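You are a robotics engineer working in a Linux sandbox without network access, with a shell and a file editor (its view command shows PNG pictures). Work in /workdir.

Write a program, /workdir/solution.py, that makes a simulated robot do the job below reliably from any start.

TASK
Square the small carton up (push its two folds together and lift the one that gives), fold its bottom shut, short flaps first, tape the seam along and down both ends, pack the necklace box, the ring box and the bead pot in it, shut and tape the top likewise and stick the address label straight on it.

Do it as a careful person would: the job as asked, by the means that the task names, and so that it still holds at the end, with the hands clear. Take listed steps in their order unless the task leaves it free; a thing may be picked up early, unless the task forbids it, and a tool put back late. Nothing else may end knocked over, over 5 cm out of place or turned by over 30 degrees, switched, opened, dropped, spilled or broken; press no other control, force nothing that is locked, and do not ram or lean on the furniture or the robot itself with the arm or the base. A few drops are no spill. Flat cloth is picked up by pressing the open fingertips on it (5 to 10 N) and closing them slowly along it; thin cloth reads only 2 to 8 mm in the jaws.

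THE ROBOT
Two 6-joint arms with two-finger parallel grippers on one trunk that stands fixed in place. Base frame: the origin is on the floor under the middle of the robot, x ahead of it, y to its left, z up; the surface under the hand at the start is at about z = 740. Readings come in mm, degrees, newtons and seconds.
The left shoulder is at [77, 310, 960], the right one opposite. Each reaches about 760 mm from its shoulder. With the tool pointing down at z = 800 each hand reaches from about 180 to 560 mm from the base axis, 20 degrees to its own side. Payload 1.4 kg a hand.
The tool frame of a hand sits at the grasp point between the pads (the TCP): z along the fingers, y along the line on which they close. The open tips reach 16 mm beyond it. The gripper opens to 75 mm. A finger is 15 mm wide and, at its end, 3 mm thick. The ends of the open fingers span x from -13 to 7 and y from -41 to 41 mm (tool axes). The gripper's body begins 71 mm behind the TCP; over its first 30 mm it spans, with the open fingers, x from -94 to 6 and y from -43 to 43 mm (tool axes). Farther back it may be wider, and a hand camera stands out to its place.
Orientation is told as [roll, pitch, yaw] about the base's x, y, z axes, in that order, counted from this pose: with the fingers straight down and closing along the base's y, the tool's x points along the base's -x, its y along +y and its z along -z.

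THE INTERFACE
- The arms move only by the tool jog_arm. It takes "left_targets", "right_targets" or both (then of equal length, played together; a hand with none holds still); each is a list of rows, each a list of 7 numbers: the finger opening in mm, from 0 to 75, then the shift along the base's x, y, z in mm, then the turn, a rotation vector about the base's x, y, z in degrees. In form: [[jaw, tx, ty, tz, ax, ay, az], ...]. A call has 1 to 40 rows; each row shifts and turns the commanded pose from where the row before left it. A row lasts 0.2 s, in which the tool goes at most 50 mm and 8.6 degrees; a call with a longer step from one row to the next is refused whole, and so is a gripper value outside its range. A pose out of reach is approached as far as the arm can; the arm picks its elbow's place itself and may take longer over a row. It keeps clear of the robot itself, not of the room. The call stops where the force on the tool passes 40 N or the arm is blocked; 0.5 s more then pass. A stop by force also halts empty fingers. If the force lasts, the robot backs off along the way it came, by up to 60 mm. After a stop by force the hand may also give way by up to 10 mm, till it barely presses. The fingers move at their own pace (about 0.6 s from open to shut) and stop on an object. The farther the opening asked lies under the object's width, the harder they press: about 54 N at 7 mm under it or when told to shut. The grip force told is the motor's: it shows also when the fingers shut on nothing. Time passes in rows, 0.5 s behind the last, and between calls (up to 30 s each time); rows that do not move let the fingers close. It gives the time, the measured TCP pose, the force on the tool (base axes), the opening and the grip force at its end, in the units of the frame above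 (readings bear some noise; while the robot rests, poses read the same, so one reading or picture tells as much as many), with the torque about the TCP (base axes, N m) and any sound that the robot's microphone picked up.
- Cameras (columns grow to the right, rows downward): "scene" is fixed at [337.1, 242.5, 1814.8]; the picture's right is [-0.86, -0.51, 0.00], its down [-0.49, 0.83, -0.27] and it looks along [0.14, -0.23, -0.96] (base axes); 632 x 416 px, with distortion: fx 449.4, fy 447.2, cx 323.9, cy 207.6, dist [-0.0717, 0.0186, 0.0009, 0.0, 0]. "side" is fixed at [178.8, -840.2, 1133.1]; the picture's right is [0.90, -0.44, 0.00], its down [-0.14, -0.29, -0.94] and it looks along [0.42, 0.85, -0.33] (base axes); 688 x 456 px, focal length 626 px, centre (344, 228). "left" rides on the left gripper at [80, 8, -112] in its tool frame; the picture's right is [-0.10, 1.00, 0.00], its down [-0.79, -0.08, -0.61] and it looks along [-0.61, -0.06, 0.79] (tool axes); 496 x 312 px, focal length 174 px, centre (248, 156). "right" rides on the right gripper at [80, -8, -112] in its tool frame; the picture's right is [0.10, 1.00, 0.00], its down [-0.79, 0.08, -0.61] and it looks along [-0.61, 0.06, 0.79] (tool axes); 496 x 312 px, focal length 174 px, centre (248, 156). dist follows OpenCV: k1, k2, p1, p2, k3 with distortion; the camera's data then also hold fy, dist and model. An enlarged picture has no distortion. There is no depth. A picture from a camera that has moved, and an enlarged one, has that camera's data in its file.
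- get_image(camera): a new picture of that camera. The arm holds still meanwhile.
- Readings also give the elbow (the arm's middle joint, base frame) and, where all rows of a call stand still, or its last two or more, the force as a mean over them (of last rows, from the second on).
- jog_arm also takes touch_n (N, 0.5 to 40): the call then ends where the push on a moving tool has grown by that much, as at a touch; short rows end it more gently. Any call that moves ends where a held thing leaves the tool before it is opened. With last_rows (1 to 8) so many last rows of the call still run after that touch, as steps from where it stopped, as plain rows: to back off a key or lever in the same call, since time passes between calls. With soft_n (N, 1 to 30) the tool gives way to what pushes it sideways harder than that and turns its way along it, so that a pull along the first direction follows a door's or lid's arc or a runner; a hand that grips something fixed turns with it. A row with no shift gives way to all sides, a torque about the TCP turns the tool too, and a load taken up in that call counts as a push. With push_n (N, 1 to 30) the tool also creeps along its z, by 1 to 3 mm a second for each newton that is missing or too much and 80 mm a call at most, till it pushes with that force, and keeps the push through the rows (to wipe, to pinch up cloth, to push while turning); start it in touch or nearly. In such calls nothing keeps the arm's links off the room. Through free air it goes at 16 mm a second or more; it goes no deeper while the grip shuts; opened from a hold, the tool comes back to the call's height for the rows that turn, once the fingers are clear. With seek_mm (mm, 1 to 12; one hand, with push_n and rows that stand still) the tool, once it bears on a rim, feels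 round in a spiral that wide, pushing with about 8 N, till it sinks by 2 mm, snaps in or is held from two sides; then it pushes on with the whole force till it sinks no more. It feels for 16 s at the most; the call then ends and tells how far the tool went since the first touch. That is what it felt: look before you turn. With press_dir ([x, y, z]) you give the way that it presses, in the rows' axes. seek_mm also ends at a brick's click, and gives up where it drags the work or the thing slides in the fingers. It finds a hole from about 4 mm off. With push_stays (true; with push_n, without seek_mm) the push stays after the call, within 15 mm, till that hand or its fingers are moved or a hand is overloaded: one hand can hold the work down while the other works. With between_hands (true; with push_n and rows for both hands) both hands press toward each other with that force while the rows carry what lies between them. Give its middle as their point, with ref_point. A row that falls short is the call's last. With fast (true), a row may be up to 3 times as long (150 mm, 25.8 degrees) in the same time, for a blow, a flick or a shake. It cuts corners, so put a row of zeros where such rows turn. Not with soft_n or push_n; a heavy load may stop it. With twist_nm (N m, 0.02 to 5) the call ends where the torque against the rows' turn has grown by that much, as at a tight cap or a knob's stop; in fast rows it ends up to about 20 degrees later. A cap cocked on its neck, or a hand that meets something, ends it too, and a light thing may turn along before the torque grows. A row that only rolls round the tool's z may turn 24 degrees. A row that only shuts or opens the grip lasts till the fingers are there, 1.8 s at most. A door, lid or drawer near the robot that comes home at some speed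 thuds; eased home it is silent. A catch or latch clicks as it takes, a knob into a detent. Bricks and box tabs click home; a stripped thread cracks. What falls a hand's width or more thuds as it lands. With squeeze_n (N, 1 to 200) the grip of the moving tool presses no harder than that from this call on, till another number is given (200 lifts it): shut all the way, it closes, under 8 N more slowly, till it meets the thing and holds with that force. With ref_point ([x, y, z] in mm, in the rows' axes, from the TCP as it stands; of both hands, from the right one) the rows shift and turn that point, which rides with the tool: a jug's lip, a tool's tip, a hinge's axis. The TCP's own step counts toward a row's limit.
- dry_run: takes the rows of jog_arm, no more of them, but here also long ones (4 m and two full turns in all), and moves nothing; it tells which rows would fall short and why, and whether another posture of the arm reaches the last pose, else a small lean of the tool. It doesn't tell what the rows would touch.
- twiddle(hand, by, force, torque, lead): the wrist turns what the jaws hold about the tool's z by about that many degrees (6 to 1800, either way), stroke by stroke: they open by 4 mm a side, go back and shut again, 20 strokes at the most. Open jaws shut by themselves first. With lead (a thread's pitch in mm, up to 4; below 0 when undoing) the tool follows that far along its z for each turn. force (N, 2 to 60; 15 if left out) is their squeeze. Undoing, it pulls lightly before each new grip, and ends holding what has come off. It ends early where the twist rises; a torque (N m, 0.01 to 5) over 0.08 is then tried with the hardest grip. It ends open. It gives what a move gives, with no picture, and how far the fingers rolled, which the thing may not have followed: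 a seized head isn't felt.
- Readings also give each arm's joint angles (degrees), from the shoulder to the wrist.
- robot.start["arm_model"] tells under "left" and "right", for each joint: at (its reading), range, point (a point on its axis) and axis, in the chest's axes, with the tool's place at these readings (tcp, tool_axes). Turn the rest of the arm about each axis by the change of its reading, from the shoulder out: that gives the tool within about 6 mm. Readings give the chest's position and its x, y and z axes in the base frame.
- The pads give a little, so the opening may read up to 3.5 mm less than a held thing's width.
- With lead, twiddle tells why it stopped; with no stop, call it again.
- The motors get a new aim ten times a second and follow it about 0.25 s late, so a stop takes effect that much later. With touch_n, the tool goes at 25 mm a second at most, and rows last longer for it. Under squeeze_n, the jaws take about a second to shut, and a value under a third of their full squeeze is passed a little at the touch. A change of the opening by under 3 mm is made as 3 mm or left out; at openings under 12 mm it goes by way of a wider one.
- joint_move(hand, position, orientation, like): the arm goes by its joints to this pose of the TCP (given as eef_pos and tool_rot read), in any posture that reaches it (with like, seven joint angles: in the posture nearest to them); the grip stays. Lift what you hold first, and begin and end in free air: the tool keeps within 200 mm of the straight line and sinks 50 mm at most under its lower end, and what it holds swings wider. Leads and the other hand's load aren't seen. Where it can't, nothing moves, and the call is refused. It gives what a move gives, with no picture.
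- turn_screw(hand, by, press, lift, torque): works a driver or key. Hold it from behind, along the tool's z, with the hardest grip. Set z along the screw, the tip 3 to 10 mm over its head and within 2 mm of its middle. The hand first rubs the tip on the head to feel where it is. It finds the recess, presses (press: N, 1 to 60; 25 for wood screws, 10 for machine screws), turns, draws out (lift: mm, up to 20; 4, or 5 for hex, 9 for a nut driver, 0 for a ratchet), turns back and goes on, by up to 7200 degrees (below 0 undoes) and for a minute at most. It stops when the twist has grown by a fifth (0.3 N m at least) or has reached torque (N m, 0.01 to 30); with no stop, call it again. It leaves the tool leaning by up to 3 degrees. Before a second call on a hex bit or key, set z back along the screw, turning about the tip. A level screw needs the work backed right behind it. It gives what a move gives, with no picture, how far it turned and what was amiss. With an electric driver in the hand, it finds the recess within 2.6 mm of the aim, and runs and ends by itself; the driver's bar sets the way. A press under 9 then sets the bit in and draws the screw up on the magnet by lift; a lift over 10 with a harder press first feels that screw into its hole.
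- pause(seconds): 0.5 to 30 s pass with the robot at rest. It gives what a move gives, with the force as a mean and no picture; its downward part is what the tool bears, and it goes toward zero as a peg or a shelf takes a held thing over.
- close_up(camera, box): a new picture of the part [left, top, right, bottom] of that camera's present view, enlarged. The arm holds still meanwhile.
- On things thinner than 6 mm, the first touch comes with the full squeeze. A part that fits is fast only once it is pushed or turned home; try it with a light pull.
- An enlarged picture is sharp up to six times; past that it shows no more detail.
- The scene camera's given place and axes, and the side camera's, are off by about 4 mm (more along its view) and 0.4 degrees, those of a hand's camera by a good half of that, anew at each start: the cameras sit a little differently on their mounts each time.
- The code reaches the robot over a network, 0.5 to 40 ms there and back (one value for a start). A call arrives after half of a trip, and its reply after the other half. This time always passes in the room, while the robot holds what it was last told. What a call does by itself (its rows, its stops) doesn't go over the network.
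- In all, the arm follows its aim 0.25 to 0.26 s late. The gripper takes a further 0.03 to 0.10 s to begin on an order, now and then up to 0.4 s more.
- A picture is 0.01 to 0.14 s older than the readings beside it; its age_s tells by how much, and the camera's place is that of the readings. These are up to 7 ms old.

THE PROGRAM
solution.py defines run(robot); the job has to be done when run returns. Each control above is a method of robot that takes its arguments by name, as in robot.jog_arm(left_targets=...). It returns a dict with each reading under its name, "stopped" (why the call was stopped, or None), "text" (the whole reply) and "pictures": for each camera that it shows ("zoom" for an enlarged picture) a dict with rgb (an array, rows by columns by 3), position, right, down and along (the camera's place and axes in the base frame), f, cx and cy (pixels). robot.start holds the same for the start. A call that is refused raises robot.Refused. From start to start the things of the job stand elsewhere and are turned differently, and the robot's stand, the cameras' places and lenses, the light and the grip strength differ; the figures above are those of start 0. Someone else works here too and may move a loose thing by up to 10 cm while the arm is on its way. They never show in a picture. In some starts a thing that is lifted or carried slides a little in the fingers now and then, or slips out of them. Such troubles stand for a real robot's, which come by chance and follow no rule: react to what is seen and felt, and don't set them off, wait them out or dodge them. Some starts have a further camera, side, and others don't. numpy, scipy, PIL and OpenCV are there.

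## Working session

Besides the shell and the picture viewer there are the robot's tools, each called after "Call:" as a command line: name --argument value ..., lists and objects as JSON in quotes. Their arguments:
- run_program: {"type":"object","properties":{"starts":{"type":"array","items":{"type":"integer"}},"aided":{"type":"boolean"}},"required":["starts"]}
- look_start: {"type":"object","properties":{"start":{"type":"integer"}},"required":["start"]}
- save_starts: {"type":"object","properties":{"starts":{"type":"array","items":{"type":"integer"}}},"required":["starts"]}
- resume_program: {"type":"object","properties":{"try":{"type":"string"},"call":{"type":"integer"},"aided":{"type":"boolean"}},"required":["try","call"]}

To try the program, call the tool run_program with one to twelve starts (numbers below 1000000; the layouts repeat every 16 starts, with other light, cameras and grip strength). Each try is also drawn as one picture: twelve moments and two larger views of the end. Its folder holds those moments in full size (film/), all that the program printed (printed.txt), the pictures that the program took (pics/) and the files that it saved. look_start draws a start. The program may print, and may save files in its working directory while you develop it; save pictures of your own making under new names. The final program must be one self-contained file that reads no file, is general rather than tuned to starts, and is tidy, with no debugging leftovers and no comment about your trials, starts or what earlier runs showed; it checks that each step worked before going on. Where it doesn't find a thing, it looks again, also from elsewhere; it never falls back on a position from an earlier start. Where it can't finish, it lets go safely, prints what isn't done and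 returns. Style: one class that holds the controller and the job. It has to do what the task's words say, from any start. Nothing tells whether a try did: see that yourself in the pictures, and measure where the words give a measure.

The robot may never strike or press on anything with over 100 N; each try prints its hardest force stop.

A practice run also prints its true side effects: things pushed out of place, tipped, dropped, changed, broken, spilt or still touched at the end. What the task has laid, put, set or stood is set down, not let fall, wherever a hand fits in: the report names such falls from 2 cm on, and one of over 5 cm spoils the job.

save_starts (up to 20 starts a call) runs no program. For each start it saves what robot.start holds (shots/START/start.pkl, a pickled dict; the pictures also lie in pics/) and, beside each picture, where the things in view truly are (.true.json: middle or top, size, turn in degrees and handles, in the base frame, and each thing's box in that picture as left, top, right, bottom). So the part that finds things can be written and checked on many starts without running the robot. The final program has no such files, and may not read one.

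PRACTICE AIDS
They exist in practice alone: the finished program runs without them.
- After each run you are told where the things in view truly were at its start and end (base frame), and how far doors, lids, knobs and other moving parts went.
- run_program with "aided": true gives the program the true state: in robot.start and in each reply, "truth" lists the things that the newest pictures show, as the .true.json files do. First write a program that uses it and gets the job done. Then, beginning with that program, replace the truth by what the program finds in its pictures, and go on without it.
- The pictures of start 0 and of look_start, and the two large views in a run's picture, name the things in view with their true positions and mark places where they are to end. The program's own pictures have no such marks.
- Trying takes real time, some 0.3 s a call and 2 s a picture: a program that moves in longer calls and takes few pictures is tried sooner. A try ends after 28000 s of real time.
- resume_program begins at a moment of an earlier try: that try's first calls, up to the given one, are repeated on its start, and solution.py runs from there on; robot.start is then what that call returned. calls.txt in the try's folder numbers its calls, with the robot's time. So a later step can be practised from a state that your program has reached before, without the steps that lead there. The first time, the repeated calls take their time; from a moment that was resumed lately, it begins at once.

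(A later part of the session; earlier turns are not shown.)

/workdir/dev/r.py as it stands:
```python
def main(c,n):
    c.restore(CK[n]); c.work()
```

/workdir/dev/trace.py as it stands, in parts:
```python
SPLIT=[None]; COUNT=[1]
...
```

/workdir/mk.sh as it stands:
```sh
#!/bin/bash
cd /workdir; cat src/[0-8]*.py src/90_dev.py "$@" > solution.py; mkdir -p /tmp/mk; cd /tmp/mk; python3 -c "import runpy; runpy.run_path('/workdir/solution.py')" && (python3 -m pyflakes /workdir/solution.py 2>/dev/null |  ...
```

```bash
cd /workdir && cat src/50_carton.py src/40_square.py
```

```text
    # ---------------------------------------------------------------- handling the opened carton

    def frame(self):
        """The point on the table under the carton's middle, the seam's direction, and the direction across it."""
        x, y, yaw = self.poses["carton"][:3]
        return vec(x, y, TABLE), level(yaw), level(yaw + 90)

    def expect(self, **changes):
        """Note what a step should have changed on the carton."""
        names = ("x", "y", "yaw", "tilt", "skewed", "left", "right", "near", "far", "lower")
        self.know("carton", [changes.get(name, value) for name, value in zip(names, self.poses["carton"])])

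    def stage(self):
        """How far the standing carton's upper end is shut."""
        return int(norm(STAGES - self.poses["carton"][5:9]).argmin())

    def reach_stage(self, stage):
        self.expect(skewed=0, **dict(zip(("left", "right", "near", "far"), STAGES[stage])))

    def measure(self):
        """Measure the carton with the scene camera; of the states that it may be in, take the one that fits best."""
        expected = self.poses["carton"]
        view = self.overview(vec(*expected[:2], TABLE + 100), 700)

        def match(guess, within=170):
            spread = (12, 12, 5, 0, 2 if self.seams or guess[6] > 45 else 8)
            return self.locate("carton", [view], guess, within, spread, turns=30, but=("flat carton",))

        pose, misfit = match(expected)
        shut = 90 * bool(self.seams)
        others = []
        if self.former is not None and np.abs(self.former - expected)[[3, 9]].max() > 45:
            others += [match(self.former)]
        if misfit > 0.1:
            others += [match((*expected[:3], 90, 0, *[shut] * 4, 0)), match((*expected[:3], 0, 0, 0, 0, 0, 0, shut))]
        for other, worse in others:
            if worse < misfit - 0.015:
                log('   other', other, round(worse, 3), 'against', pose, round(misfit, 3))
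                pose, misfit = other, worse
        if "flat carton" in self.poses:
            flat, worse = self.locate("flat carton", [view], self.poses["flat carton"], 130, turns=30, but=("carton",))
            self.know("flat carton", flat if worse < misfit else None)
            if worse < misfit:
                return self.know("carton", None)
        self.misfit = misfit
        if misfit > 0.3:
            raise Trouble("the carton isn't seen in any state that it should be in")
        self.know("carton", pose)

    def stand(self):
        """Pinch a long flap and stand the carton at its place; one that lies on its side is tipped on to its far end."""
        x, y, yaw, tilt, skewed = self.poses["carton"][:5]
        goal, lower = FOLDING[bool(self.seams)], 90 * bool(self.seams)
        skews = (skewed, 0) if self.seams else (-skewed if tilt else skewed, -18)        # a standing carton springs back further

        def pinch(slant, share=0.0, jaw=0.0, back=0.0, up=0.0):
            angle, skew = 90 - tilt * (1 - share), np.interp(share, (0, 1), skews)
            *place, course = vec(x, y, yaw) + (goal - (x, y, yaw)) * share
            seam, across = level(course), level(course + 90)
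            middle = vec(*place, TABLE + up + 73 * cos(angle) + (52 + 70 * cos(lower)) * sin(angle))
            flap = -across * (102 + back) + Z * (72 * cos(skew) + 0.1 * back) - seam * (30 + 72 * sin(skew))
            R = turn(-seam, angle + slant * (1 - share)) @ axes(cos(60) * across + sin(60) * seam, across)
            return touch(middle + turn(-seam, angle) @ flap, R, jaw, at=vec(0, 0, 12))

        slants = range(15, 37, 3) if tilt else (0, -8, 8)
        pinch = partial(pinch, max(slants, key=lambda slant: min(self.ease("left", [pinch(slant), pinch(slant, back=50)]), 7)))
        self.travel("left", pinch(0, 50, 50))
        self.confirm()
        self.go("left", pinch(0, 50), speed=100, rest=1)
        self.go("left", pinch(0), rest=4)
        if self.width("left") < 1:
            raise Trouble("the flap wasn't caught")
        self.go("left", [pinch(share, up=np.interp(share, (0, 0.2, 1), (10, 25, 20))) for share in np.linspace(0, 1, 7)], speed=120)
        self.go("left", pinch(1)._replace(force=-2 * Z), speed=30, rest=2)
        self.expect(x=goal[0], y=goal[1], yaw=goal[2], tilt=0, skewed=skews[1], left=0, right=0, near=0, far=-3, lower=lower)
        self.go("left", pinch(1, 50), rest=2)
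        self.go("left", pinch(1, 50, 70))

    def rim(self):
        """The middle of the carton's upper face, once that is shut."""
        return self.frame()[0] + Z * (106.5 + 69 * cos(self.poses["carton"][-1]))

    def fold_short(self, hand):
        """Fold the short flap on a hand's side in, so far that it stays there; the other hand backs the opposite wall."""
        middle, seam, across = self.rim() - Z * 7, *self.frame()[1:]
        other, inward = OTHER[hand], seam * SIDE[hand]
        hinge = (seam * 101.7 + across * 14) * SIDE[hand]
        tools = {"left": axes(turn(seam, 20) @ (seam * sin(30) - Z * cos(30)), -across),
                 "right": axes(turn(seam, 32) @ (-seam * sin(3) - Z * cos(3)), -across)}

        def ways(angle, force=0.0, gap=0.0, up=0.0):
            along, onto = inward * sin(angle) + Z * cos(angle), inward * cos(angle) - Z * sin(angle)
            level_force = force * max(cos(angle), 0)
            fold = touch(middle - hinge + along * (59 if force else 55) - onto * 3 + Z * up, tools[hand], 36,
                         onto * force - Z * 0.3 * level_force, vec(0, -18 * np.sign(tools[hand][:, 1] @ inward), 16))
            back = touch(middle + hinge + inward * (5 + gap) + Z * (1.3 * up - 14), tools[other], 0, -inward * level_force)
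            return (fold, back) if hand == "left" else (back, fold)

        self.approach(*ways(-15, gap=18, up=60))
        self.move(*ways(-15, gap=18), speed=100, rest=1)
        steps = ((0, 1), (10, 3.5), (20, 5.5), (30, 6), (45, 6), (60, 6), (75, 6), (90, 6), (105, 5), (118, 5), (128, 6))
        self.move(*zip(*[ways(*step) for step in steps]), speed=40, rest=1)
        if self.strayed(hand):
            raise Trouble("the flap isn't felt under the finger")
        self.reach_stage(1 if hand == "right" else 2)
        self.move(*zip(*[ways(angle, gap=12) for angle in (120, 100, 80, 60, 40)], ways(30, gap=12, up=50)), speed=80)

    def fold_long(self, side):
        """Pinch the far (1) or the near (-1) long flap and fold it; the right hand keeps the short ones under the first."""
        middle, seam, across = self.rim(), *self.frame()[1:]

        def hold(up, aside=12):
            return touch(middle - across * aside + Z * up, axes(turn(seam, 33) @ -Z, -across), 75)

        def pinch(angle, jaw=0.0, down=0.0, twist=0.0, back=0.0):
            T, forward = turn(seam, side * angle), -Z * cos(72) + seam * sin(72)
            point = middle - Z * 3.5 + side * across * 70 - seam * 82 + T @ (Z * 54 + side * across * 2 - forward * back)
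            way = touch(point, T @ axes(forward, -Z), jaw, -Z * down, at=vec(0, 0, 12))
            return way._replace(torque=way.torque + side * seam * twist)

        self.approach(pinch(0, 45, back=60), hold(110) if side == 1 else self.way["right"])
        self.move(pinch(0, 45), hold(-10) if side == 1 else None, speed=100, rest=1)
        self.go("left", pinch(0), rest=3)
        if self.width("left") < 1:
            raise Trouble("the flap wasn't caught")
        self.go("left", [pinch(angle, 0, 7, twist) for angle, twist in ((0, 0), (15, 0.3), (30, 0.15), (45, 0))], speed=60, spin=30)
        if side == 1:
            self.go("right", hold(110, 30))
            self.park("right")
        self.go("left", [pinch(angle, 0, 5) for angle in (60, 84)], speed=60, spin=30, rest=2)
        if self.width("left") < 1:
            raise Trouble("the flap has slipped out")
        self.reach_stage(3 if side == 1 else 4)
        self.go("left", [pinch(60, 0, 3), pinch(42)])
        self.go("left", pinch(42, 34), rest=1)
        self.go("left", pinch(42, 34, back=45))

    def carry(self, path, force):
        """Press two fingertips on the carton's ends and take the axle between them through some points, each with a yaw."""
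        body = np.vstack(hand_parts(0)) - TIP
        body = body[body[:, 2] < 0] / norm(body[body[:, 2] < 0])[:, None]

        def way(hand, R, point, yaw, gap=0.0, force=0.0):
            inward, R = level(yaw) * SIDE[hand], turn(Z, yaw) @ R
            return touch(point - inward * (103.5 + gap), R, 0, inward * force, max(TIPS, key=lambda at: inward @ R @ at))

        def tool(hand):
            def slope(R):           # by how many degrees the hand keeps off the wall
                return -np.degrees((SIDE[hand] * body @ R[0]).max())

            def merit(R):
                ways = [way(hand, R, *path[k], 20) for k in (0, 2, -1)]
                low = min(self.hand_points(hand, *way[:3])[:, 2].min() for way in ways) - TABLE
                return min(self.ease(hand, ways, self.others("carton")), low - 8, slope(R))

            options = [axes(level(90 - 90 * SIDE[hand] + swing) * cos(pitch) - Z * sin(pitch), Z) @ turn(Z, roll)
                       for swing, pitch, roll in product(range(-60, 31, 6), (15, 25, 35, 45), range(0, 360, 15))]
            return max((R for R in options if slope(R) > 4), key=merit)

        tools = {hand: tool(hand) for hand in SIDE}

        def ways(*where):
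            return [way(hand, R, *where) for hand, R in tools.items()]

        self.approach(*ways(*path[0], 22))
        self.move(*ways(*path[0], 8), speed=80)
        self.move(*ways(*path[0], 0, force), speed=30, rest=1)
        self.move(*zip(*[ways(*step, 0, force) for step in path]), speed=50, rest=1)
        self.move(*zip(ways(*path[-1]), ways(*path[-1], 22)), speed=70)

    def slide(self, goal):
        """Slide the standing carton to a place."""
        height = self.rim()[2] - 55
        self.carry([(vec(x, y, height) - 25 * level(yaw + 90), yaw) for x, y, yaw in np.linspace(self.poses["carton"][:3], goal, 5)], 5)
        self.expect(x=goal[0], y=goal[1], yaw=goal[2])

    def roll_over(self):
        """Lift the carton, which stands on its open flaps, by an axle near its front, and let it swing down on its back."""
        middle, _, across = self.frame()
        yaw = self.poses["carton"][2]
        path = ((-43, 120), (-43, 150), (-43, 190), (-35, 188), (-10, 177), (20, 163), (45, 148), (60, 132), (65, 113))
        self.carry([(middle + across * forward + Z * up, yaw) for forward, up in path], 8)
        self.know("carton", (*(middle + across * 70)[:2], yaw, 90, 0, 90, 90, 90, 90, 0))
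    # ---------------------------------------------------------------- squaring the carton up

    @staticmethod
    def flat_points(pose):
        return placed([grid(np.linspace(-102, 242, 13), np.linspace(-122, 122, 9), (8,))], *pose)[0]

    @staticmethod
    def folds(pose, swings, slope=35.5):
        """The ways of squaring up: fingertips at the near fold, one at the far fold, and that fold between two of them.

        The tips slope so that, with one corner on the table, another one meets the fold between its two walls."""
        seam, Q = level(pose[2]), turn(Z, pose[2] + 90)
        R = Q @ turn(Z, -swings[1]) @ turn(X, slope) @ DOWN @ turn(Z, -58)
        heel, upper = vec(7, -40.5, 16), vec(7, 37.5, 16)
        near, aside = vec(*pose[:2], TABLE) - seam * 112 - Q[:, 0] * 16, Q[:, 0] * (Q[:, 0] @ R @ (NIB - upper) - 20)

        def stop(along=0.0, down=0.0, up=0.0, lean=35, back=0.0):
            tool = Q @ turn(Z, swings[0]) @ turn(X, -lean) @ DOWN
            return touch(near + Z * (up + 3.5) - seam * back, tool, 0, seam * along - Z * down, vec(0, -3, 16))

        def edge(force=0.0, down=0.0, up=0.0, back=0.0):
            span = aside + seam * np.sqrt(341 ** 2 - up ** 2) + Z * (up + R[2] @ (NIB - heel))
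            return touch(near + span + seam * back, R, 75, -unit(span) * force - Z * down, NIB)

        def notch(angle, along=0.0, down=0.0, off=NONE):
            span = aside + seam * (204 + 140 * cos(angle) + 12 * max(0, -cos(angle) / sin(angle)))
            way = touch(near + span + off + Z * (7 + 140 * sin(angle) - R[2] @ (upper - NIB)), R, 75, -unit(span) * along, NIB)
            return way._replace(force=way.force - Z * down, torque=way.torque + touch(NONE, R, 75, -Z * down, upper).torque)

        return stop, edge, notch

    def swings(self, pose, need):
        """How far each hand has to swing round its fold to square a carton up there; None if one of them can't."""
        def ease(hand, swing):
            stop, edge, notch = self.folds(pose, (swing, swing))
            ways = {"left": [stop(), stop(up=60), *(stop(lean=48, up=up, back=0.65 * up) for up in (0, 25, 50))],
                    "right": [edge(back=24), edge(up=50, back=24), notch(65), notch(135)]}
            return self.ease(hand, ways[hand], FIXED)

        found = [next((swing for swing in options if ease(hand, swing) > need), None)
                 for hand, options in (("left", (0, 10, 20)), ("right", range(16, 49, 8)))]
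        return None if None in found else found

    def work_place(self):
        """Poses through which the flat carton can slide to a place where both hands can square it up."""
        start = self.poses["flat carton"]
        goals = sorted(grid(range(430, 501, 10), range(-210, -69, 10), range(-92, -67, 4)),
                       key=lambda goal: norm((goal - (456, -140, -84)) * vec(1, 0.6, 2)))
        first = self.gap(self.flat_points(start), FIXED)
        for need, goal in [(3.5, start)] * bool((np.abs(start - (460, -140, -81)) <= (35, 70, 13)).all()) + list(product((8, 6, 4), goals)):
            if self.gap(self.flat_points(goal), FIXED) < 2 * need or not self.swings(goal, need):
                continue
            for detour in sorted(grid((-50, 0, 50), (-50, 0, 50), (0,)), key=norm):
                path = [start + (goal - start) * s + detour * sin(180 * s) for s in np.linspace(0, 1, 13)]
                if all(self.gap(self.flat_points(pose), FIXED) > min(first - 1, 8) for pose in path):
                    return path
        raise Trouble("there is no room to square the carton up")

    def drag(self, path, pull):
        """Slide the flat carton through some poses, with the fingertips of both hands pressed on it."""
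        half = path[len(path) // 2]
        towards = turn(Z, -half[2]) @ unit(vec(60, 300, 0) - vec(*half[:2], 0) - 70 * level(half[2]))
        lines, tools = {}, {}
        for hand, side in SIDE.items():
            spot = vec(70, 0, 0) + side * 100 * towards
            lines[hand] = [placed([spot + Z * np.interp(spot[0], (-100, 40), (6, 11))], *pose)[0] for pose in path]
            facing = unit(vec(60, 300 * side, 0) - lines[hand][0] * vec(1, 1, 0))
            tools[hand] = self.reaching(hand, [*lines[hand], lines[hand][0] + Z * 60, lines[hand][-1] + Z * 60], grasp_axes(facing, -8))

        def ways(k, up=0.0, press=0.0, pull=0.0):
            return [touch(line[k] + Z * up, tools[hand], 0, unit(line[max(k, 1)] - line[max(k, 1) - 1] + Z * 1e-3) * pull - Z * press)
                    for hand, line in lines.items()]

        self.approach(*ways(0, 60))
        self.move(*ways(0, 12), speed=100)
        self.move(*ways(0, 0, 6), speed=30, rest=1)
        self.move(*zip(*[ways(k, 0, 6, pull) for k in range(len(path))]), speed=70, rest=1)
        self.move(*zip(ways(-1, 0, 4), ways(-1, 4), ways(-1, 60)), speed=100)
        self.know("flat carton", path[-1])

    def make_room(self):
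        """Put the goods out of the way and slide the flat carton to the place of work."""
        for attempt in range(6):
            path = self.work_place()
            goal = path[-1]
            zone = [self.flat_points(pose) for pose in path[::2]] + placed([grid((-190, -150, -110), range(-80, 81, 20), (8,))], *goal)
            self.clear_away(np.vstack([*zone, WORK]))
            self.park("left")
            self.measure_flat()
            if norm(self.poses["flat carton"] - path[0]) > 8:
                continue
            if norm(goal - path[0]) < 4:
                return
            strokes = int(abs(goal[2] - path[0][2]) / 45) + 1
            self.drag(path[:int(np.ceil(12 / strokes)) + 1], 2.4 + 0.4 * attempt)
            self.park("left", "right")
            self.measure_flat(); log('dragged', path[0], goal, self.poses["flat carton"])
        raise Trouble("the flat carton can't be slid into place")

    def square_up(self):
        """Push the carton's two folds together, harder and harder, and lift the one that gives."""
        self.make_room()
        pose = self.poses["flat carton"]
        stop, edge, notch = self.folds(pose, self.swings(pose, 6) or self.swings(pose, 2))

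        def span():
            return norm(self.tip("left") - self.tip("right", NIB))

        self.approach(stop(up=60), edge(up=50, back=24))
        self.move(stop(up=8), edge(up=8, back=24), speed=100, rest=1)
        self.move(stop(0, 6), edge(0, 2.5, back=24), speed=25)
        self.move([stop(3, 6), stop(7, 6), stop(7, 6)], [edge(7, 2), edge(10), edge(10, up=25)], speed=35, rest=1)
        flat = span(); log('flat', flat)
        if abs(flat - 337) > 10:
            raise Trouble("the folds weren't caught")
        self.know("carton", (*pose[:2] - 2 * level(pose[2])[:2], pose[2], 90, 9, 0, 0, 0, 0, 0))
        for force in (23, 28, 33):
            self.move(stop(0.8 * force, 6), edge(force, up=28), speed=60, rest=2)
            self.move([stop(11, 6), stop(7, 6)], [edge(15, up=52), notch(45, 8, 1)], speed=80, rest=1); log('span', force, span())
            if flat - span() > 9:
                break
        if not 9 < flat - span() < 45:
            raise Trouble("the fold didn't give")
        self.bend_over(stop, notch, level(pose[2]))

    def reopen(self):
        """Square up a carton that has sunk back part of the way."""
        x, y, yaw, _, skewed = self.poses["carton"][:5]
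        seam = level(yaw)
        pose = vec(x, y, yaw) - (72 * sin(skewed) + 4) * seam
        stop, _, notch = self.folds(pose, self.swings(pose, 2) or (0, 24))
        self.approach(stop(up=60), notch(90 - skewed, off=Z * 4 + seam * 45))
        self.move([stop(up=8), stop(0, 6)], [notch(90 - skewed, off=seam * gap) for gap in (30, 15)], speed=60, rest=1)
        self.move([stop(3, 6), stop(7, 6)], [notch(90 - skewed, 3), notch(max(90 - skewed, 45), 8, 1)], speed=50, rest=1)
        self.expect(x=pose[0], y=pose[1], skewed=9)
        self.bend_over(stop, notch, seam)

    def bend_over(self, stop, notch, seam):
        """Bend the walls so far past upright that they spring back to about square."""
        self.move([stop(4, 6, lean=lean) for lean in (38, 44, 48)], [notch(*step) for step in ((65, 5, 3), (88, 3.5, 5), (105, 2, 7))], speed=80)
        self.go("left", [stop(lean=48), stop(lean=48, up=160, back=104)])
        self.go("right", [notch(120, 0.5, 7), notch(135, 0, 7)], speed=80, rest=2)
        self.go("right", [notch(120, 0, 2), notch(105, 0, 1), notch(90), notch(78, off=Z * 4), notch(78, off=Z * 60 + seam * 25)], speed=70)
```

```bash
cd /workdir && grep -vE 't#|^confirm [0-9]{1,2}$|heard: rip' runs/112_start60/log.txt | cut -c1-200 | head -60; ls runs/112_start60 | head -30; sed -n 1,12p runs/112_start60/calls.txt | cut -c1-200
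```

```text
STEP #0 0s find all things
STEP #40 99s lay the tape gun ready
seen tape gun [ 445.7 -455.3    5.8] 0.06
seen tape gun [ 447.3 -455.2    5.7] 0.06
STEP #55 119s square the carton up
dragged [ 435.1  -57.3 -106.3] [ 460. -140.  -84.] [ 467.1 -138.3  -82.2]
flat 336.29
span 23 319.97
   m#82 0.02 [ 470 -136  -72   90    8    0    0    0    0    0]  wall None bot None None None None top None None None None
STEP #83 189s stand the carton with its bottom up
   m#93 0.05 [ 467 -167  -55    0  -22    0    0    0   -3    0]  wall None bot None None None None top None None None None
STEP #94 217s fold the bottom's right flap
   m#103 0.07 [ 487 -193  -61    0    0    0   73    0   -3    0]  wall None bot None None None None top None None None None
STEP #104 250s slide the carton to where it can fold the bottom's left flap
   m#114 0.07 [ 470 -178  -54    0   -5    0   73    0   -3    0]  wall None bot None None None None top None None None None
STEP #115 285s fold the bottom's left flap
   m#124 0.04 [ 463 -164  -53    0   -2   73   73    0   -3    0]  wall None bot None None None None top None None None None
STEP #125 318s fold the bottom's far flap
   other [544.1 -84.  -58.5  90.    0.9   0.    0.    0.    0.    0. ] 0.04 against [561.1 -66.9 -41.5   0.  -12.9  85.   85.    0.   36.    0. ] 0.17
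   m#139 0.04 [544 -84 -58  90   1   0   0   0   0   0]  wall None bot None None None None top None None None None
STEP #140 354s stand the carton with its bottom up
confirm 487
   m#150 0.12 [ 468 -188  -50    0   -3    0    0    0   -3    0]  wall None bot None None None None top None None None None
STEP #151 382s fold the bottom's right flap
confirm 2346
TROUBLE #154 the carton has been moved ['fold_short:1286', 'approach:649', 'confirm:838']
   m#162 0.12 [ 468 -188  -51    0   -3    0    0    0   -3    0]  wall None bot None None None None top None None None None
STEP #163 413s fold the bottom's right flap
confirm 2316
TROUBLE #166 the carton has been moved ['fold_short:1286', 'approach:649', 'confirm:838']
   m#174 0.12 [ 469 -188  -51    0   -2    0    0    0   -3    0]  wall None bot None None None None top None None None None
STEP #175 444s fold the bottom's right flap
confirm 2397
TROUBLE #178 the carton has been moved ['fold_short:1286', 'approach:649', 'confirm:838']
   m#186 0.12 [ 469 -188  -51    0   -2    0    0    0   -3    0]  wall None bot None None None None top None None None None
STEP #187 474s fold the bottom's right flap
END cpu 68.8
calls.txt
film.png
log.txt
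printed.txt
solution.py
v082.pkl
v093.pkl
v103.pkl
v114.pkl
v124.pkl
v139.pkl
v150.pkl
v162.pkl
v174.pkl
v186.pkl
1 3.0 s jog_arm
2 6.4 s jog_arm
3 6.4 s close_up
4 8.4 s close_up
5 17.2 s jog_arm
6 17.2 s get_image
7 19.5 s jog_arm
8 19.6 s get_image
9 24.3 s jog_arm
10 24.3 s get_image
11 30.0 s jog_arm
12 30.0 s get_image
```

```bash
cd /workdir && cat src/20_look.py
```

```text
    # ---------------------------------------------------------------- looking

    def view(self, camera, picture):
        """Make a view of a picture: the camera's true place, colours against the table top's, the robot masked."""
        colour = np.log(cv2.GaussianBlur(picture["rgb"].astype(np.float32), (0, 0), 0.7) + 6)
        view = View(np.array(picture["position"]), np.column_stack([picture[key] for key in ("right", "down", "along")]),
                    picture["f"], vec(picture["cx"], picture["cy"]),
                    colour[..., 0] - colour[..., 1], colour[..., 1] - colour[..., 2], colour[..., 1], None)
        if camera in SIDE:
            view = self.mounted(camera, view, self.reading(camera), self.skew[camera])
        parts = []
        for hand in SIDE:
            p, R = self.pose(hand)
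            own = hand_parts(self.width(hand))[:3 if hand == camera else 5]
            parts += [p + grown(part, 5 if hand == camera else 10) @ R.T for part in own]
            if hand != camera:
                parts += [point + grid(*[(-50, 50)] * 3) for point in spine(hand, joints_for(hand, p, R))]
                parts += [grown(wrist_motor(hand, p, R), 12)]
        free = silhouette(view, [part for part in parts if ((part - view.p) @ view.R)[:, 2].min() > 5]) == 0
        top = silhouette(view, [grid((x, x + 50), (y, y + 50), (TABLE,)) for x in range(350, 700, 50) for y in range(-650, 400, 50)
                                if (vec(x, y, TABLE) - view.p) @ view.R[:, 2] > 80]) > 0
        top &= free & (np.abs(view.red) < 0.2) & (np.abs(view.yellow - 0.05) < 0.25) & (view.light > np.log(70))
        if top.mean() > 0.08 or camera not in self.tints:
            self.tints[camera] = [np.median(channel[top if top.any() else free]) for channel in view[4:7]]
        return View(*view[:4], *(channel - tint for channel, tint in zip(view[4:7], self.tints[camera])), free)

    @staticmethod
    def mounted(hand, view, reading, skew):
        """A hand camera's view, moved from its reported place to its true one."""
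        p, R = chain(hand, joints_for(hand, *reading) + skew[:6])[2:]
        change = R @ reading[1].T
        return view._replace(p=p + skew[6:9] + R @ skew[9:] + change @ (view.p - reading[0]), R=change @ view.R)

    def look(self, camera):
        return self.view(camera, self.call("get_image", camera=camera)["pictures"][camera])

    def overview(self, point=None, size=None):
        """An undistorted picture by the scene camera: of all that it sees, or of a stretch around a point."""
        whole = self.scene["rgb"].shape[1::-1]
        box = vec(0, 0, *whole)
        if point is not None:
            local = (point - self.scene["position"]) @ np.column_stack([self.scene[key] for key in ("right", "down", "along")])
            middle = local[:2] / local[2] * self.scene["f"] + (self.scene["cx"], self.scene["cy"])
            half = np.minimum(vec(whole[0] / whole[1], 1) * self.scene["f"] * size / 2 / local[2], box[2:] / 2)
            middle = np.clip(middle, half, whole - half)
            box = np.concatenate([middle - half, middle + half])
        return self.view("scene", self.call("close_up", camera="scene", box=[int(v) for v in box])["pictures"]["zoom"])

    def viewpoints(self, hand, point, distances, heights=(50, 62, 74, 86)):
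        """Ways from which the hand's camera sees a point above the fingers, with their joint angles."""
        found = []
        for distance, height, bearing, roll in product(distances, heights, range(0, 360, 20), range(0, 360, 30)):
            towards = level(bearing) * cos(height) - Z * sin(height)
            R = axes(towards, level(roll) + Z * 0.01) @ turn(Y, 10)
            way = touch(point - towards * distance, R, 75, at=LENS)
            q = self.joints(hand, way)
            if (q > RANGE[:, 0] + 10).all() and (q < RANGE[:, 1] - 10).all() and q[2] > BEND + 25:
                found.append((way, q))
        return found

    def look_at(self, hand, point, distance, wish=lambda way: 0.0, **options):
        """Take a picture of a point with a hand, from the nearest good place."""
        here = self.joints(hand, self.way[hand])
        choices = self.viewpoints(hand, point, (distance, distance * 1.2), **options)
        for way, _ in sorted(choices, key=lambda choice: wish(choice[0]) + 0.3 * norm(choice[1] - here)):
            if self.fits(hand, way):
                self.travel(hand, way)
                return self.look(hand)
        raise Trouble(f"the {hand} hand finds no place to look from")

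    def know(self, name, pose):
        """Keep a thing's pose and a block around it; None takes it off the table."""
        self.poses.pop(name, None)
        self.things.pop(name, None)
        if pose is not None:
            parts = placed([LABEL_ROOM], *pose) if name == "label" else KINDS[name].shape(pose)
            parts = parts[1:] + placed(GUN_REST, *pose) if name == "tape gun" else [np.vstack(parts)]
            self.poses[name], self.things[name] = vec(*pose), [around(part, pose[2]) for part in parts]

    def sight(self, view, name, but=()):
        """A view with the mask of a thing's colour, and where neither the robot nor another thing interferes."""
        others = [grown(part, 4)
                  for other, pose in self.poses.items() if other not in (name, *but) for part in KINDS[other].shape(pose)]
        if "tape gun" in self.poses and name != "tape gun":
            others += [grown(part, 4) for part in placed(GUN_REST, *self.poses["tape gun"])]
        if name == "carton" and self.packed:
            others += placed([grid((-88, 88), (-58, 58), (0, 62))], *self.poses["carton"][:3])
        known = view.free & (silhouette(view, [part for part in others if ((part - view.p) @ view.R[:, 2]).min() > 5]) == 0)
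        if name in ("bead pot", "ring box", "feeder", "carton"):
            known &= silhouette(view, self.patches(view, limit=1000 if name == "feeder" else 720)) > 0
        return view, KINDS[name].colour(view), known

    def patches(self, view, near=None, within=None, limit=1000):
        """Squares that cover the table top, or its part near a point, in front of a camera."""
        middles = grid(np.arange(200, limit, 20), np.arange(-900, 800, 20), (TABLE,))
        middles = middles[(middles - view.p) @ view.R[:, 2] > 40]
        if near is not None:
            middles = middles[norm(middles[:, :2] - near[:2]) < within]
        return [middle + grid((-10, 10), (-10, 10), (0,)) for middle in middles if self.inland(middle) > 10]

    def inland(self, point):
        """How far a point lies inside the table top's outline."""
        return cv2.pointPolygonTest(self.top, (float(point[0]), float(point[1])), True)

    def find_table(self, view):
        sheet = np.stack(np.meshgrid(np.arange(0, 1300, 4.0), np.arange(-1100, 1000, 4.0), TABLE), axis=-1)[:, :, 0]
        plain = table_colour(view) & view.free
        plain = cv2.morphologyEx((sample(view, plain, sheet) > 0.5).astype(np.uint8), cv2.MORPH_OPEN, np.ones((5, 5)))
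        _, regions, stats, _ = cv2.connectedComponentsWithStats(plain)
        if len(stats) < 2:
            raise Trouble("the table isn't seen")
        self.top = cv2.convexHull(sheet[regions == 1 + stats[1:, cv2.CC_STAT_AREA].argmax()][:, :2].astype(np.float32))

    def locate(self, name, views, guess, within=0, spread=(12, 12, 6), turns=None, but=()):
        """A thing's pose in some views, looked for within a distance of a guess; and how badly it matches."""
        kind = KINDS[name]
        sights = [self.sight(view, name, but) for view in views]
        if within:
            turns = period_of(name, guess) / 2 if turns is None else turns
            region = self.patches(views[0], vec(*guess), within)
            guess = search(sights[0], kind.shape, guess, guess[2] + np.arange(-turns, turns + 1, 7.5), region)
        pose, _, misfit = fit(sights, kind.shape, guess, spread)
        return pose, misfit

    def spot(self, name, view, guess, within):
        """Locate a thing in a view; one of the goods may stand or lie."""
        guesses = [(*guess[:3], tilt) for tilt in (0, 90)] if name in GOODS else [guess]
        found = []
        for each, reach in product(guesses, (0, within)):
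            pose, misfit = self.locate(name, [view], each, reach, but=("flat carton",) * (name in GOODS))
            found.append((pose, misfit + 0.04 * (name in GOODS and each[3] > 0)))
            if misfit < 0.12:
                break
        return min(found, key=lambda each: each[1])

    def hunt(self, name, guess=(450, -100, 0), gone=False):
        """Find a thing anywhere on the table: with the scene camera, or else with the hands' cameras.

        If it has been seen to be gone from the guess, the scene camera isn't believed to see it there."""
        self.know(name, None)
        pose, misfit = self.spot(name, self.overview(), guess, 1500)
        misfit += gone and norm(pose[:2] - guess[:2]) < 20
        places = sorted(product((400, 580), range(-560, 400, 180)), key=lambda place: norm(place - vec(*guess[:2])))
        while misfit > 0.4 and places:
            place = vec(*places.pop(0), TABLE)
            hand = "left" if place[1] > -100 else "right"
            self.park(OTHER[hand])
            pose, misfit = self.spot(name, self.look_at(hand, place, 300), [*place[:2], guess[2]], 200)
        if misfit > 0.4:
            raise Trouble(f"the {name} isn't found")
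        self.know(name, pose)
        return pose

    def is_there(self, hand, name, within):
        """Measure a thing under a hand with its camera; tells whether it is about where it was thought to be."""
        before = self.poses[name]
        pose, misfit = self.spot(name, self.look(hand), before, 130); log('seen', name, pose, misfit)
        if misfit > (0.5 if norm((pose - before)[:2]) < 12 else 0.35):
            self.go(hand, self.shifted(hand, Z * 50))
            self.park(hand)
            self.hunt(name, before, gone=True)
            return False
        period = period_of(name, pose)
        pose[2] = nearest(pose[2], before[2], period) if period > 45 else before[2]
        self.know(name, pose)
        return norm(pose - before) < within

    def confirm(self, view=None):
        """Make sure that the carton still stands where it was measured, as far as the arms let it be seen."""
        name = "carton" if "carton" in self.poses else "flat carton"
        middle = self.things[name][0].p
        view, card, known = self.sight(view or self.overview(middle, 620), name)
        cover = silhouette(view, KINDS[name].shape(self.poses[name])) > 0
        pixel = norm(middle - view.p) / view.f
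        close = cv2.blur(cover.astype(np.float32), (int(120 / pixel),) * 2) > 0.01
        loads = [grown(self.way[hand].p + load @ self.way[hand].R.T, 10) for hand, load in self.held.items() if len(load)]
        wrong = known & close & (silhouette(view, loads) == 0) & np.where(cover, table_colour(view), card > 0.5)
        wrong = cv2.morphologyEx(wrong.astype(np.uint8), cv2.MORPH_OPEN, np.ones((int(12 / pixel),) * 2)); log('confirm', round(wrong.sum() * pixel ** 2))
        if wrong.sum() * pixel ** 2 > 900:
            raise Trouble("the carton has been moved")

    def survey(self):
        """Find the table and all things on it, and learn where the hands truly are."""
        self.things["unknown"] = [Block(vec(520, 0, TABLE), np.eye(3), vec(280, 900, 75))]
        self.park(*sorted(SIDE, key=lambda hand: -SIDE[hand] * self.way[hand].p[1]))
        view = self.overview()
        self.find_table(view)
        missing = []
        for name in ("tape gun", "flat carton", "feeder", *GOODS):
            pose, misfit = self.locate(name, [view], (500, -100, 0, *[0] * (name in GOODS)), 1500)
            if misfit < 0.4:
                self.know(name, pose)
            else:
                missing.append(name)
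        if "flat carton" in missing:
            missing.remove("flat carton")
            self.hunt("flat carton")
        self.measure_flat()
        if not missing:
            del self.things["unknown"]
        for hand in SIDE:
            self.calibrate(hand)
        for name in missing:
            self.hunt(name)
        self.find_label()
        self.things.pop("unknown", None)
        sweep = grid(np.linspace(-106, 106, 9), np.linspace(-75, 150, 8), (50,))
        self.rolling = max(ROLLING, key=lambda place: min(self.gap(placed([sweep], *place)[0], FIXED), 45))
        self.surveyed = True

    def measure_flat(self):
        """Measure the flat carton; the slots between its upper flaps tell which end is which."""
        x, y, yaw = self.poses["flat carton"]
        view = self.overview(vec(x, y, TABLE) + 70 * level(yaw), 520)
        pose, misfit = self.locate("flat carton", [view], (x, y, yaw), 130, turns=30)
        if misfit > 0.15:
            pose = self.hunt("flat carton", (x, y, yaw))
            view = self.overview(vec(*pose[:2], TABLE) + 70 * level(pose[2]), 520)
        ends = [pose, vec(*pose[:2] + 140 * level(pose[2])[:2], pose[2] + 180)]
        slots = grid(np.arange(33, 48), (-105, -90, -75, 75, 90, 105), (12,))
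        dark = [sample(view, view.light, placed([slots], *end)[0].reshape(-1, 6, 3)).min(axis=0).mean() for end in ends]
        pose = self.locate("flat carton", [view], ends[int(np.argmin(dark))])[0]
        self.know("flat carton", (*pose[:2], nearest(pose[2], -80)))

    def calibrate(self, hand):
        """Learn how the arm differs from its readings, from pictures of the flat carton in many postures."""
        for _ in range(3):
            pose = self.poses["flat carton"]
            choices = self.viewpoints(hand, vec(*pose[:2], TABLE) + 70 * level(pose[2]), (290, 350, 410), (38, 50, 62, 74, 86))
            choices = [choice for choice in choices if self.fits(hand, choice[0])]
            chosen, shots = [], []
            for _ in range(min(7, len(choices))):
                chosen.append(max(choices, key=lambda choice: min(
                    [norm((choice[1] - q) * vec(0.5, 1, 1, 1, 1.5, 0.6)) for _, q in chosen] or [-abs(choice[1][5])])))
            for way, _ in sorted(chosen, key=lambda choice: choice[1][5]):
                self.travel(hand, way)
                shots.append((self.look(hand), self.reading(hand)))
            self.park(hand)
            self.measure_flat()
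            skew, agreeing = self.skew_from(hand, shots)
            if agreeing >= 4 and norm(self.poses["flat carton"] - pose) < 3:
                self.skew[hand] = skew
                self.way[hand] = Way(*self.place(hand, joints_for(hand, *self.asked[hand])), 75, NONE, NONE)
                return
        raise Trouble(f"the {hand} arm can't be calibrated")

    def skew_from(self, hand, shots):
        """The skew that explains pictures of the flat carton, and how many of them agree with it."""
        parts = KINDS["flat carton"].shape(self.poses["flat carton"])

        def misses(skew):
            out = [skew / SKEW_SPREAD]
            for (view, reading), seen, weight in matches:
                true = self.mounted(hand, view, reading, skew)
                out.append(0.3 * weight @ np.concatenate([true.p - seen.p, turn_vector(true.R @ seen.R.T)]))
            return np.concatenate(out)

        skew = np.zeros(12)
        for blurs, spread, limit in (((10, 7, 4, 2), 1.0, 0.1), ((7, 4, 2), 0.6, 0.06), ((4, 2, 1, 1), 0.6, 0.03)):
            matches = []
            for shot in shots:
                view = self.mounted(hand, *shot, skew)
                change, information, misfit = fit([self.sight(view, "flat carton")], lambda _: parts, np.zeros(6),
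                                                  vec(12, 12, 12, 3, 3, 3) * spread, blurs, nudged)
                if misfit < limit:
                    matches.append((shot, nudged(view, change), np.linalg.cholesky(information).T))
            skew = least_squares(misses, skew, loss="cauchy", f_scale=1.5).x
        return skew, int((norm(misses(skew)[12:].reshape(-1, 6)) < 4).sum())
```

```bash
cd /workdir && cat > dev/a.py <<'E'
CK={'60':'112_60_83','53':'112_53_56','58':'112_58_54'}
SPLIT[:]=['fold_long','fold_short']; COUNT[0]=6
E
./mk.sh dev/r.py dev/trace.py dev/a.py; for s in 53 58; do grep -vE 't#|^confirm [0-9]{1,2}$|heard: rip' runs/112_start$s/log.txt | sed 's/wall None.*//' | cut -c1-200 | head -42; done
```

```text
built
STEP #0 0s find all things
STEP #40 102s lay the tape gun ready
seen tape gun [ 442.6 -420.1    5.5] 0.06
seen tape gun [ 444.6 -420.7    5.2] 0.05
STEP #56 124s square the carton up
dragged [417.9 -65.7 -90. ] [ 460. -140.  -84.] [ 463.1 -139.   -82.4]
flat 337.76
span 23 322.56
   !#77 stopped in row 8 (right hand): the force on the tool passed its limit at 40 N (the readings are from after the stop); the commanded pose is now the measured one
TROUBLE #77 an arm was stopped (stopped in row 8 (right hand): the force on the tool passed its limit at 40 N (the readings are from after the stop); the commanded pose is now the measured one) ['squa
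   m#87 0.00 []  
STEP #88 197s square the carton up
dragged [ 463.4 -117.6  -88.1] [ 460. -140.  -84.] [ 462.1 -127.9  -82.9]
dragged [ 462.1 -127.9  -82.9] [ 460. -140.  -84.] [ 462.4 -129.6  -83.2]
dragged [ 462.4 -129.6  -83.2] [ 460. -140.  -84.] [ 461.1 -134.9  -83.1]
dragged [ 461.1 -134.9  -83.1] [ 460. -140.  -84.] [ 461.1 -137.5  -83.4]
flat 335.44
span 23 315.41
   m#148 0.03 [ 462 -136  -77   90    6    0    0    0    0    0]  
STEP #149 360s stand the carton with its bottom up
   m#159 0.10 [ 476 -165  -54    0  -25    0    0    0   -3    0]  
STEP #160 388s fold the bottom's right flap
   m#169 0.11 [ 493 -180  -55    0   -1    0   73    0   -3    0]  
STEP #170 423s slide the carton to where it can fold the bottom's left flap
   m#180 0.11 [ 464 -178  -55    0   -3    0   73    0   -3    0]  
STEP #181 459s fold the bottom's left flap
   m#190 0.09 [ 456 -160  -53    0   -2   73   73    0   -3    0]  
STEP #191 493s fold the bottom's far flap
   other [533.4 -81.8 -67.   90.   -1.1   0.    0.    0.    0.    0. ] 0.03 against [541.5 -70.7 -43.7   0.  -16.7  85.   85.    0.   36.    0. ] 0.31
   m#205 0.03 [533 -82 -67  90  -1   0   0   0   0   0]  
STEP #206 529s stand the carton with its bottom up
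confirm 335
   m#216 0.29 [ 478 -191  -55    0   -2    0    0    0   -3    0]  
STEP #217 557s stand the carton with its bottom up
confirm 4693
TROUBLE #219 the carton has been moved ['stand:1255', 'confirm:838']
   m#225 0.28 [ 477 -189  -54    0    2    0    0    0   -3    0]  
STEP #226 579s fold the bottom's right flap
confirm 6760
TROUBLE #229 the carton has been moved ['fold_short:1286', 'approach:649', 'confirm:838']
   m#237 0.28 [ 476 -189  -54    0    1    0    0    0   -3    0]  
STEP #238 612s fold the bottom's right flap
STEP #0 0s find all things
STEP #39 94s lay the tape gun ready
seen tape gun [ 492.5 -564.8    5.2] 0.07
seen tape gun [ 495.3 -564.2    5. ] 0.07
STEP #54 115s square the carton up
seen necklace box [599.1 -40.8   8.3   0. ] 0.06
seen necklace box [600.4 -39.2   8.5   0. ] 0.08
seen necklace box [371.9  38.3   8.6   0. ] 0.03
seen necklace box [372.2  37.3   8.4   0. ] 0.03
flat 338.6
span 23 322.96
   !#96 stopped in row 7 (right hand): the force on the tool passed its limit at 40 N (the readings are from after the stop); the commanded pose is now the measured one
TROUBLE #96 an arm was stopped (stopped in row 7 (right hand): the force on the tool passed its limit at 40 N (the readings are from after the stop); the commanded pose is now the measured one) ['squa
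   m#105 0.00 []  
moved necklace box [390.4 276.4   8.9   0. ] 0.05
STEP #106 215s square the carton up
flat 327.77
span 23 305.27
   m#122 0.02 [ 450 -161  -81   90    8    0    0    0    0    0]  
STEP #123 257s stand the carton with its bottom up
   m#133 0.13 [ 467 -172  -54    0  -24    0    0    0   -3    0]  
STEP #134 285s fold the bottom's right flap
   m#143 0.15 [ 488 -204  -51    0  -11    0   73    0   -3    0]  
STEP #144 319s slide the carton to where it can fold the bottom's left flap
   m#154 0.19 [ 454 -179  -55    0  -16    0   73    0   -3    0]  
STEP #155 358s fold the bottom's left flap
   m#164 0.15 [ 446 -160  -54    0   -3   73   73    0   -3    0]  
STEP #165 392s slide the carton to where it can fold the bottom's far flap
   m#175 0.13 [ 453 -177  -55    0   -2   73   73    0   -3    0]  
STEP #176 428s fold the bottom's far flap
   !#185 stopped in row 9 (left hand): the arm was blocked; the commanded pose is now the measured one
TROUBLE #185 an arm was stopped (stopped in row 9 (left hand): the arm was blocked; the commanded pose is now the measured one) ['fold_long:1317', 'go:522', 'move:1866', 'move:519', 'play:545']
   IK#186 left [ 397.9 -118.5 1006.8] [ 61.3  37.8 123.  -88.2 108.3 -79.4] -0.2
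   IK#187 left [ 397.9 -118.5 1006.8] [ 61.3  37.8 123.  -88.2 108.3 -79.4] -0.2
   other [ 483.4 -137.6  -40.8   90.    -0.3    0.     0.     0.     0.     0. ] 0.03 against [ 495.6 -114.1  -39.2    0.    -2.4   73.    73.     0.    -3.     0. ] 0.55
   m#193 0.03 [ 483 -138  -41   90    0    0    0    0    0    0]  
STEP #194 473s stand the carton with its bottom up
confirm 255
TROUBLE #198 the flap wasn't caught ['stand:1259']
   m#206 0.03 [ 497 -123  -45   90    0    0    0    0    0    0]  
STEP #207 511s stand the carton with its bottom up
confirm 201
```

Call:
resume_program --try "112_start60" --call 83 --aided true

```text
start 60: the program ran to its end; ended at 401 s after 145 calls; force stops 0; side effects: none; picture: runs/114_start60/film.png
truly, at the start (base frame, mm): small carton middle [436.0, -63.0, 742.0], turned -106.0 degrees; necklace box middle [336.0, 152.0, 753.0], turned 171.0 degrees; small carton inside top [393.0, -50.0, 813.0], turned -106.0 degrees; ring box middle [367.0, 334.0, 758.0], turned 117.0 degrees; bead pot middle [475.0, 218.0, 767.0], turned -163.0 degrees; address label middle [570.0, 131.0, 815.0], turned -81.0 degrees; small carton front bottom flap middle [353.0, -38.0, 742.0], turned to 0.0 degrees (shut 90.0, open 0.0); small carton left bottom flap middle [365.0, -11.0, 748.0], turned to 0.0 degrees (shut 90.0, open 0.0); small carton back bottom flap middle [313.0, -173.0, 751.0], turned to 0.0 degrees (shut 90.0, open 0.0); small carton left wall middle [444.0, -34.0, 748.0], turned to 2.0 degrees (shut 90.0, open 0.0); small carton back wall middle [396.0, -197.0, 751.0], turned to 178.0 degrees (shut 90.0, open 0.0); small carton left top flap middle [523.0, -57.0, 748.0], turned to 0.0 degrees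 (shut 90.0, open 0.0); small carton front top flap middle [519.0, -87.0, 742.0], turned to 0.0 degrees (shut 90.0, open 0.0); small carton back top flap middle [479.0, -221.0, 751.0], turned to 0.0 degrees (shut 90.0, open 0.0); label feeder middle [607.0, 137.0, 777.0], turned -81.0 degrees
truly, at the end (base frame, mm): small carton middle [405.0, -219.0, 861.0], turned -48.0 degrees; necklace box middle [336.0, 152.0, 753.0], turned 171.0 degrees; small carton inside top [459.0, -171.0, 906.0], turned -48.0 degrees; ring box middle [367.0, 334.0, 758.0], turned 117.0 degrees; bead pot middle [475.0, 218.0, 767.0], turned -163.0 degrees; address label middle [570.0, 131.0, 815.0], turned -81.0 degrees; red tape gun middle [448.0, -562.0, 769.0], turned 20.0 degrees; small carton front bottom flap middle [405.0, -219.0, 948.0], turned to 0.1 degrees (shut 90.0, open 0.0); small carton right bottom flap middle [506.0, -222.0, 910.0], turned to 87.8 degrees (shut 90.0, open 0.0); small carton front top flap middle [406.0, -218.0, 775.0], turned to 1.0 degrees (shut 90.0, open 0.0)
truly, parts that move: small carton front bottom flap turns from 90 (shut) to 0 (open) degrees: 0 at the start, 0 to 1.3 on the way, 0.1 at the end; small carton left bottom flap turns from 90 (shut) to 0 (open) degrees: 0 at the start, 0 to 134.5 on the way, 76.1 at the end; small carton back bottom flap turns from 90 (shut) to 0 (open) degrees: 0 at the start, -25.9 to 42.5 on the way, 20.8 at the end; small carton left wall turns from 90 (shut) to 0 (open) degrees: 2 at the start, 2 to 135 on the way, 87.3 at the end; small carton back wall turns from 90 (shut) to 0 (open) degrees: 178 at the start, 45 to 178 on the way, 92.7 at the end; small carton left top flap turns from 90 (shut)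 to 0 (open) degrees: 0 at the start, 0 to 0 on the way, -0 at the end; small carton front top flap turns from 90 (shut) to 0 (open) degrees: 0 at the start, -1 to 1.8 on the way, 1 at the end; small carton back top flap turns from 90 (shut) to 0 (open) degrees: 0 at the start, 0 to 1.1 on the way, 0.9 at the end
trouble: an arm was stopped (stopped in row 3 (left hand): the arm was blocked; the commanded pose is now the measured one)
trouble: the carton has been moved
```

```bash
cd /workdir && grep -vE '^confirm [0-9]{1,2}$' runs/114_start60/log.txt | sed 's/ top .* \(l \[\|r \[\)/ @\1/' | cut -c1-220
```

```text
STEP #83 189s stand the carton with its bottom up
   m#93 0.05 [ 469 -166  -54    0  -24    0    0    0   -3    0]  wall 64.2 bot 0 0 1 -6 top 0 0 0 0
STEP #94 216s fold the bottom's right flap
#99 [-408 -285 -740] [0 0] 0 wall 64.2 bot 0 0 1 -6 @r [101  13 219] [ 0 -1 -3] 36
#101 [-408 -285 -740] [0 0] 0 wall 73.3 bot 0 4 1 -6 @r [ 88  13 225] [ 1 -1 -4] 36
#103 [-408 -285 -740] [0 0] 0 wall 80.2 bot 0 11 1 -6 @r [ 76  14 224] [-1  0 -4] 36
#105 [-408 -285 -740] [0 0] 0 wall 83.4 bot 0 29 1 -6 @r [ 61  11 217] [-5 -3 -9] 36
#107 [-408 -285 -740] [0 0] 0 wall 84.8 bot 0 44 1 -6 @r [ 51   9 211] [ -6  -5 -11] 36
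#109 [-408 -285 -740] [0 0] 0 wall 85.4 bot 0 64 1 -6 @r [ 37   6 200] [ -7  -8 -13] 36
#111 [-408 -285 -740] [0 0] 0 wall 86.0 bot 0 77 1 -8 @r [ 29   4 189] [ -6 -10 -12] 36
#113 [-408 -285 -740] [0 0] 0 wall 87.3 bot 0 93 1 -8 @r [ 22   1 174] [ -5 -13 -14] 36
#115 [-408 -285 -740] [0 0] 0 wall 87.3 bot 0 105 1 -8 @r [ 23   2 161] [ -2 -12 -12] 36
#117 [-408 -285 -740] [0 0] 0 wall 87.3 bot 0 115 1 -8 @r [ 28   1 150] [  2 -13  -7] 36
#119 [-408 -285 -740] [0 0] 0 wall 87.2 bot 0 127 1 -8 @r [ 34   2 138] [  4 -12  -6] 36
#121 [-408 -285 -740] [0 0] 0 wall 86.6 bot 0 128 1 -8 @r [ 48   6 136] [12 -8  0] 36
#123 [-408 -285 -740] [0 0] 0 wall 87.1 bot 0 106 1 -8 @r [ 34  12 142] [ 0 -2 -3] 36
#125 [-408 -285 -740] [0 0] 0 wall 87.2 bot 0 82 1 -8 @r [ 29  14 161] [-1  0 -2] 36
#127 [-408 -285 -740] [0 0] 0 wall 87.2 bot 0 70 1 -8 @r [ 28  13 179] [-2 -1 -3] 36
#129 [-408 -285 -740] [0 0] 0 wall 87.2 bot 0 70 1 -8 @r [ 36  15 200] [-2  1  0] 36
#131 [-408 -285 -740] [0 0] 0 wall 87.2 bot 0 70 1 -8 @r [ 50  13 217] [-1 -1  3] 36
#133 [-408 -285 -740] [0 0] 0 wall 87.2 bot 0 70 1 -8 @r [ 58  14 271] [-1  0  2] 36
   m#136 0.06 [ 486 -185  -59    0    0    0   73    0   -3    0]  wall 87.2 bot 0 70 1 -8 top 0 0 0 1
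STEP #137 258s slide the carton to where it can fold the bottom's left flap
   m#147 0.05 [ 471 -179  -55    0   -3    0   73    0   -3    0]  wall 84.8 bot 0 69 1 -8 top 0 0 0 1
STEP #148 289s fold the bottom's left flap
#153 [-417 -282 -740] [0 0] 0 wall 84.8 bot 0 69 1 -8 @r [124  13 157] [-1 -1  2] 0
#155 [-417 -282 -740] [0 0] 0 wall 84.8 bot 3 69 1 -8 @r [106  12 152] [-1 -2 -3] 0
#157 [-417 -282 -740] [0 0] 0 wall 84.8 bot 13 69 1 -8 @r [104  13 152] [-3 -1 -3] 0
#159 [-417 -282 -740] [0 0] 0 wall 85.4 bot 28 69 0 -8 @r [100  13 151] [-6 -1 -3] 0
#161 [-417 -282 -740] [0 0] 0 wall 86.4 bot 42 69 0 -8 @r [ 99  14 151] [-8  0 -3] 0
#163 [-417 -282 -740] [0 0] 0 wall 86.9 bot 57 69 0 -8 @r [ 99  13 151] [-8 -1 -3] 0
#165 [-417 -282 -740] [0 0] 0 wall 87.3 bot 77 69 0 -8 @r [ 99  12 152] [-8 -2 -2] 0
#167 [-417 -282 -740] [0 0] 0 wall 87.3 bot 96 69 0 -8 @r [100  12 151] [-6 -2 -3] 0
#169 [-417 -282 -740] [0 0] 0 wall 87.3 bot 116 69 0 -8 @r [105  13 152] [-2 -1 -2] 0
#171 [-417 -282 -740] [0 0] 0 wall 87.3 bot 131 69 0 -8 @r [105  13 152] [-2 -1 -2] 0
#173 [-417 -282 -740] [0 0] 0 wall 87.3 bot 134 69 0 -8 @r [105  13 152] [-2 -1 -2] 0
#175 [-417 -282 -740] [0 0] 0 wall 87.0 bot 134 69 0 -8 @r [105  13 152] [-2 -1 -2] 0
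#177 [-417 -282 -740] [0 0] 0 wall 87.0 bot 113 69 0 -8 @r [118  14 157] [-1  0  2] 0
#179 [-417 -282 -740] [0 0] 0 wall 87.2 bot 96 69 0 -8 @r [117  14 157] [-1  0  2] 0
#181 [-417 -282 -740] [0 0] 0 wall 87.2 bot 94 69 0 -8 @r [117  14 157] [-1  0  2] 0
#183 [-417 -282 -740] [0 0] 0 wall 87.2 bot 93 69 0 -8 @r [117  14 157] [-1  0  2] 0
#185 [-417 -282 -740] [0 0] 0 wall 87.2 bot 92 69 0 -8 @r [118  14 157] [-1  0  2] 0
#187 [-417 -282 -740] [0 0] 0 wall 87.2 bot 92 69 0 -8 @r [118  14 218] [ 0  0 -1] 0
   m#190 0.04 [ 463 -165  -54    0   -2   73   73    0   -3    0]  wall 87.2 bot 92 69 0 -8 top 0 0 1 1
STEP #191 331s fold the bottom's far flap
#196 [-407 -276 -740] [0 0] 0 wall 87.2 bot 92 91 0 -8 @r [  1  -9 174] [1 3 9] 74
#198 [-407 -276 -740] [0 0] 0 wall 87.6 bot 92 91 0 -1 @l [-80  73 226] [-2  1  1] 3
#200 [-407 -276 -740] [0 0] 0 wall 87.5 bot 92 91 0 -1 @l [-81  73 223] [-3  1 -2] 3
#202 [-407 -276 -740] [0 0] 0 wall 87.2 bot 92 91 0 14 @l [-80  61 222] [-2  2 -1] 3
#204 [-407 -276 -740] [0 0] 0 wall 87.4 bot 92 91 0 29 @l [-80  48 217] [-2  3 -1] 3
   !#205 stopped in row 3 (left hand): the arm was blocked; the commanded pose is now the measured one
TROUBLE #205 an arm was stopped (stopped in row 3 (left hand): the arm was blocked; the commanded pose is now the measured one) ['fold_long:1313', 'go:522', 'mv:1957', 'move:1866', 'move:519', 'play:545']
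   m#216 0.05 [ 459 -168  -48    0   -2   73   73    0   -3    0]  wall 87.3 bot 76 88 0 21 top 0 0 1 1
STEP #217 373s fold the bottom's far flap
confirm 1216
TROUBLE #220 the carton has been moved ['fold_long:1308', 'approach:649', 'confirm:838']
   m#227 0.06 [ 459 -169  -48    0   -2   73   73    0   -3    0]  wall 87.3 bot 76 88 0 21 top 0 0 1 1
END cpu 12.18
```

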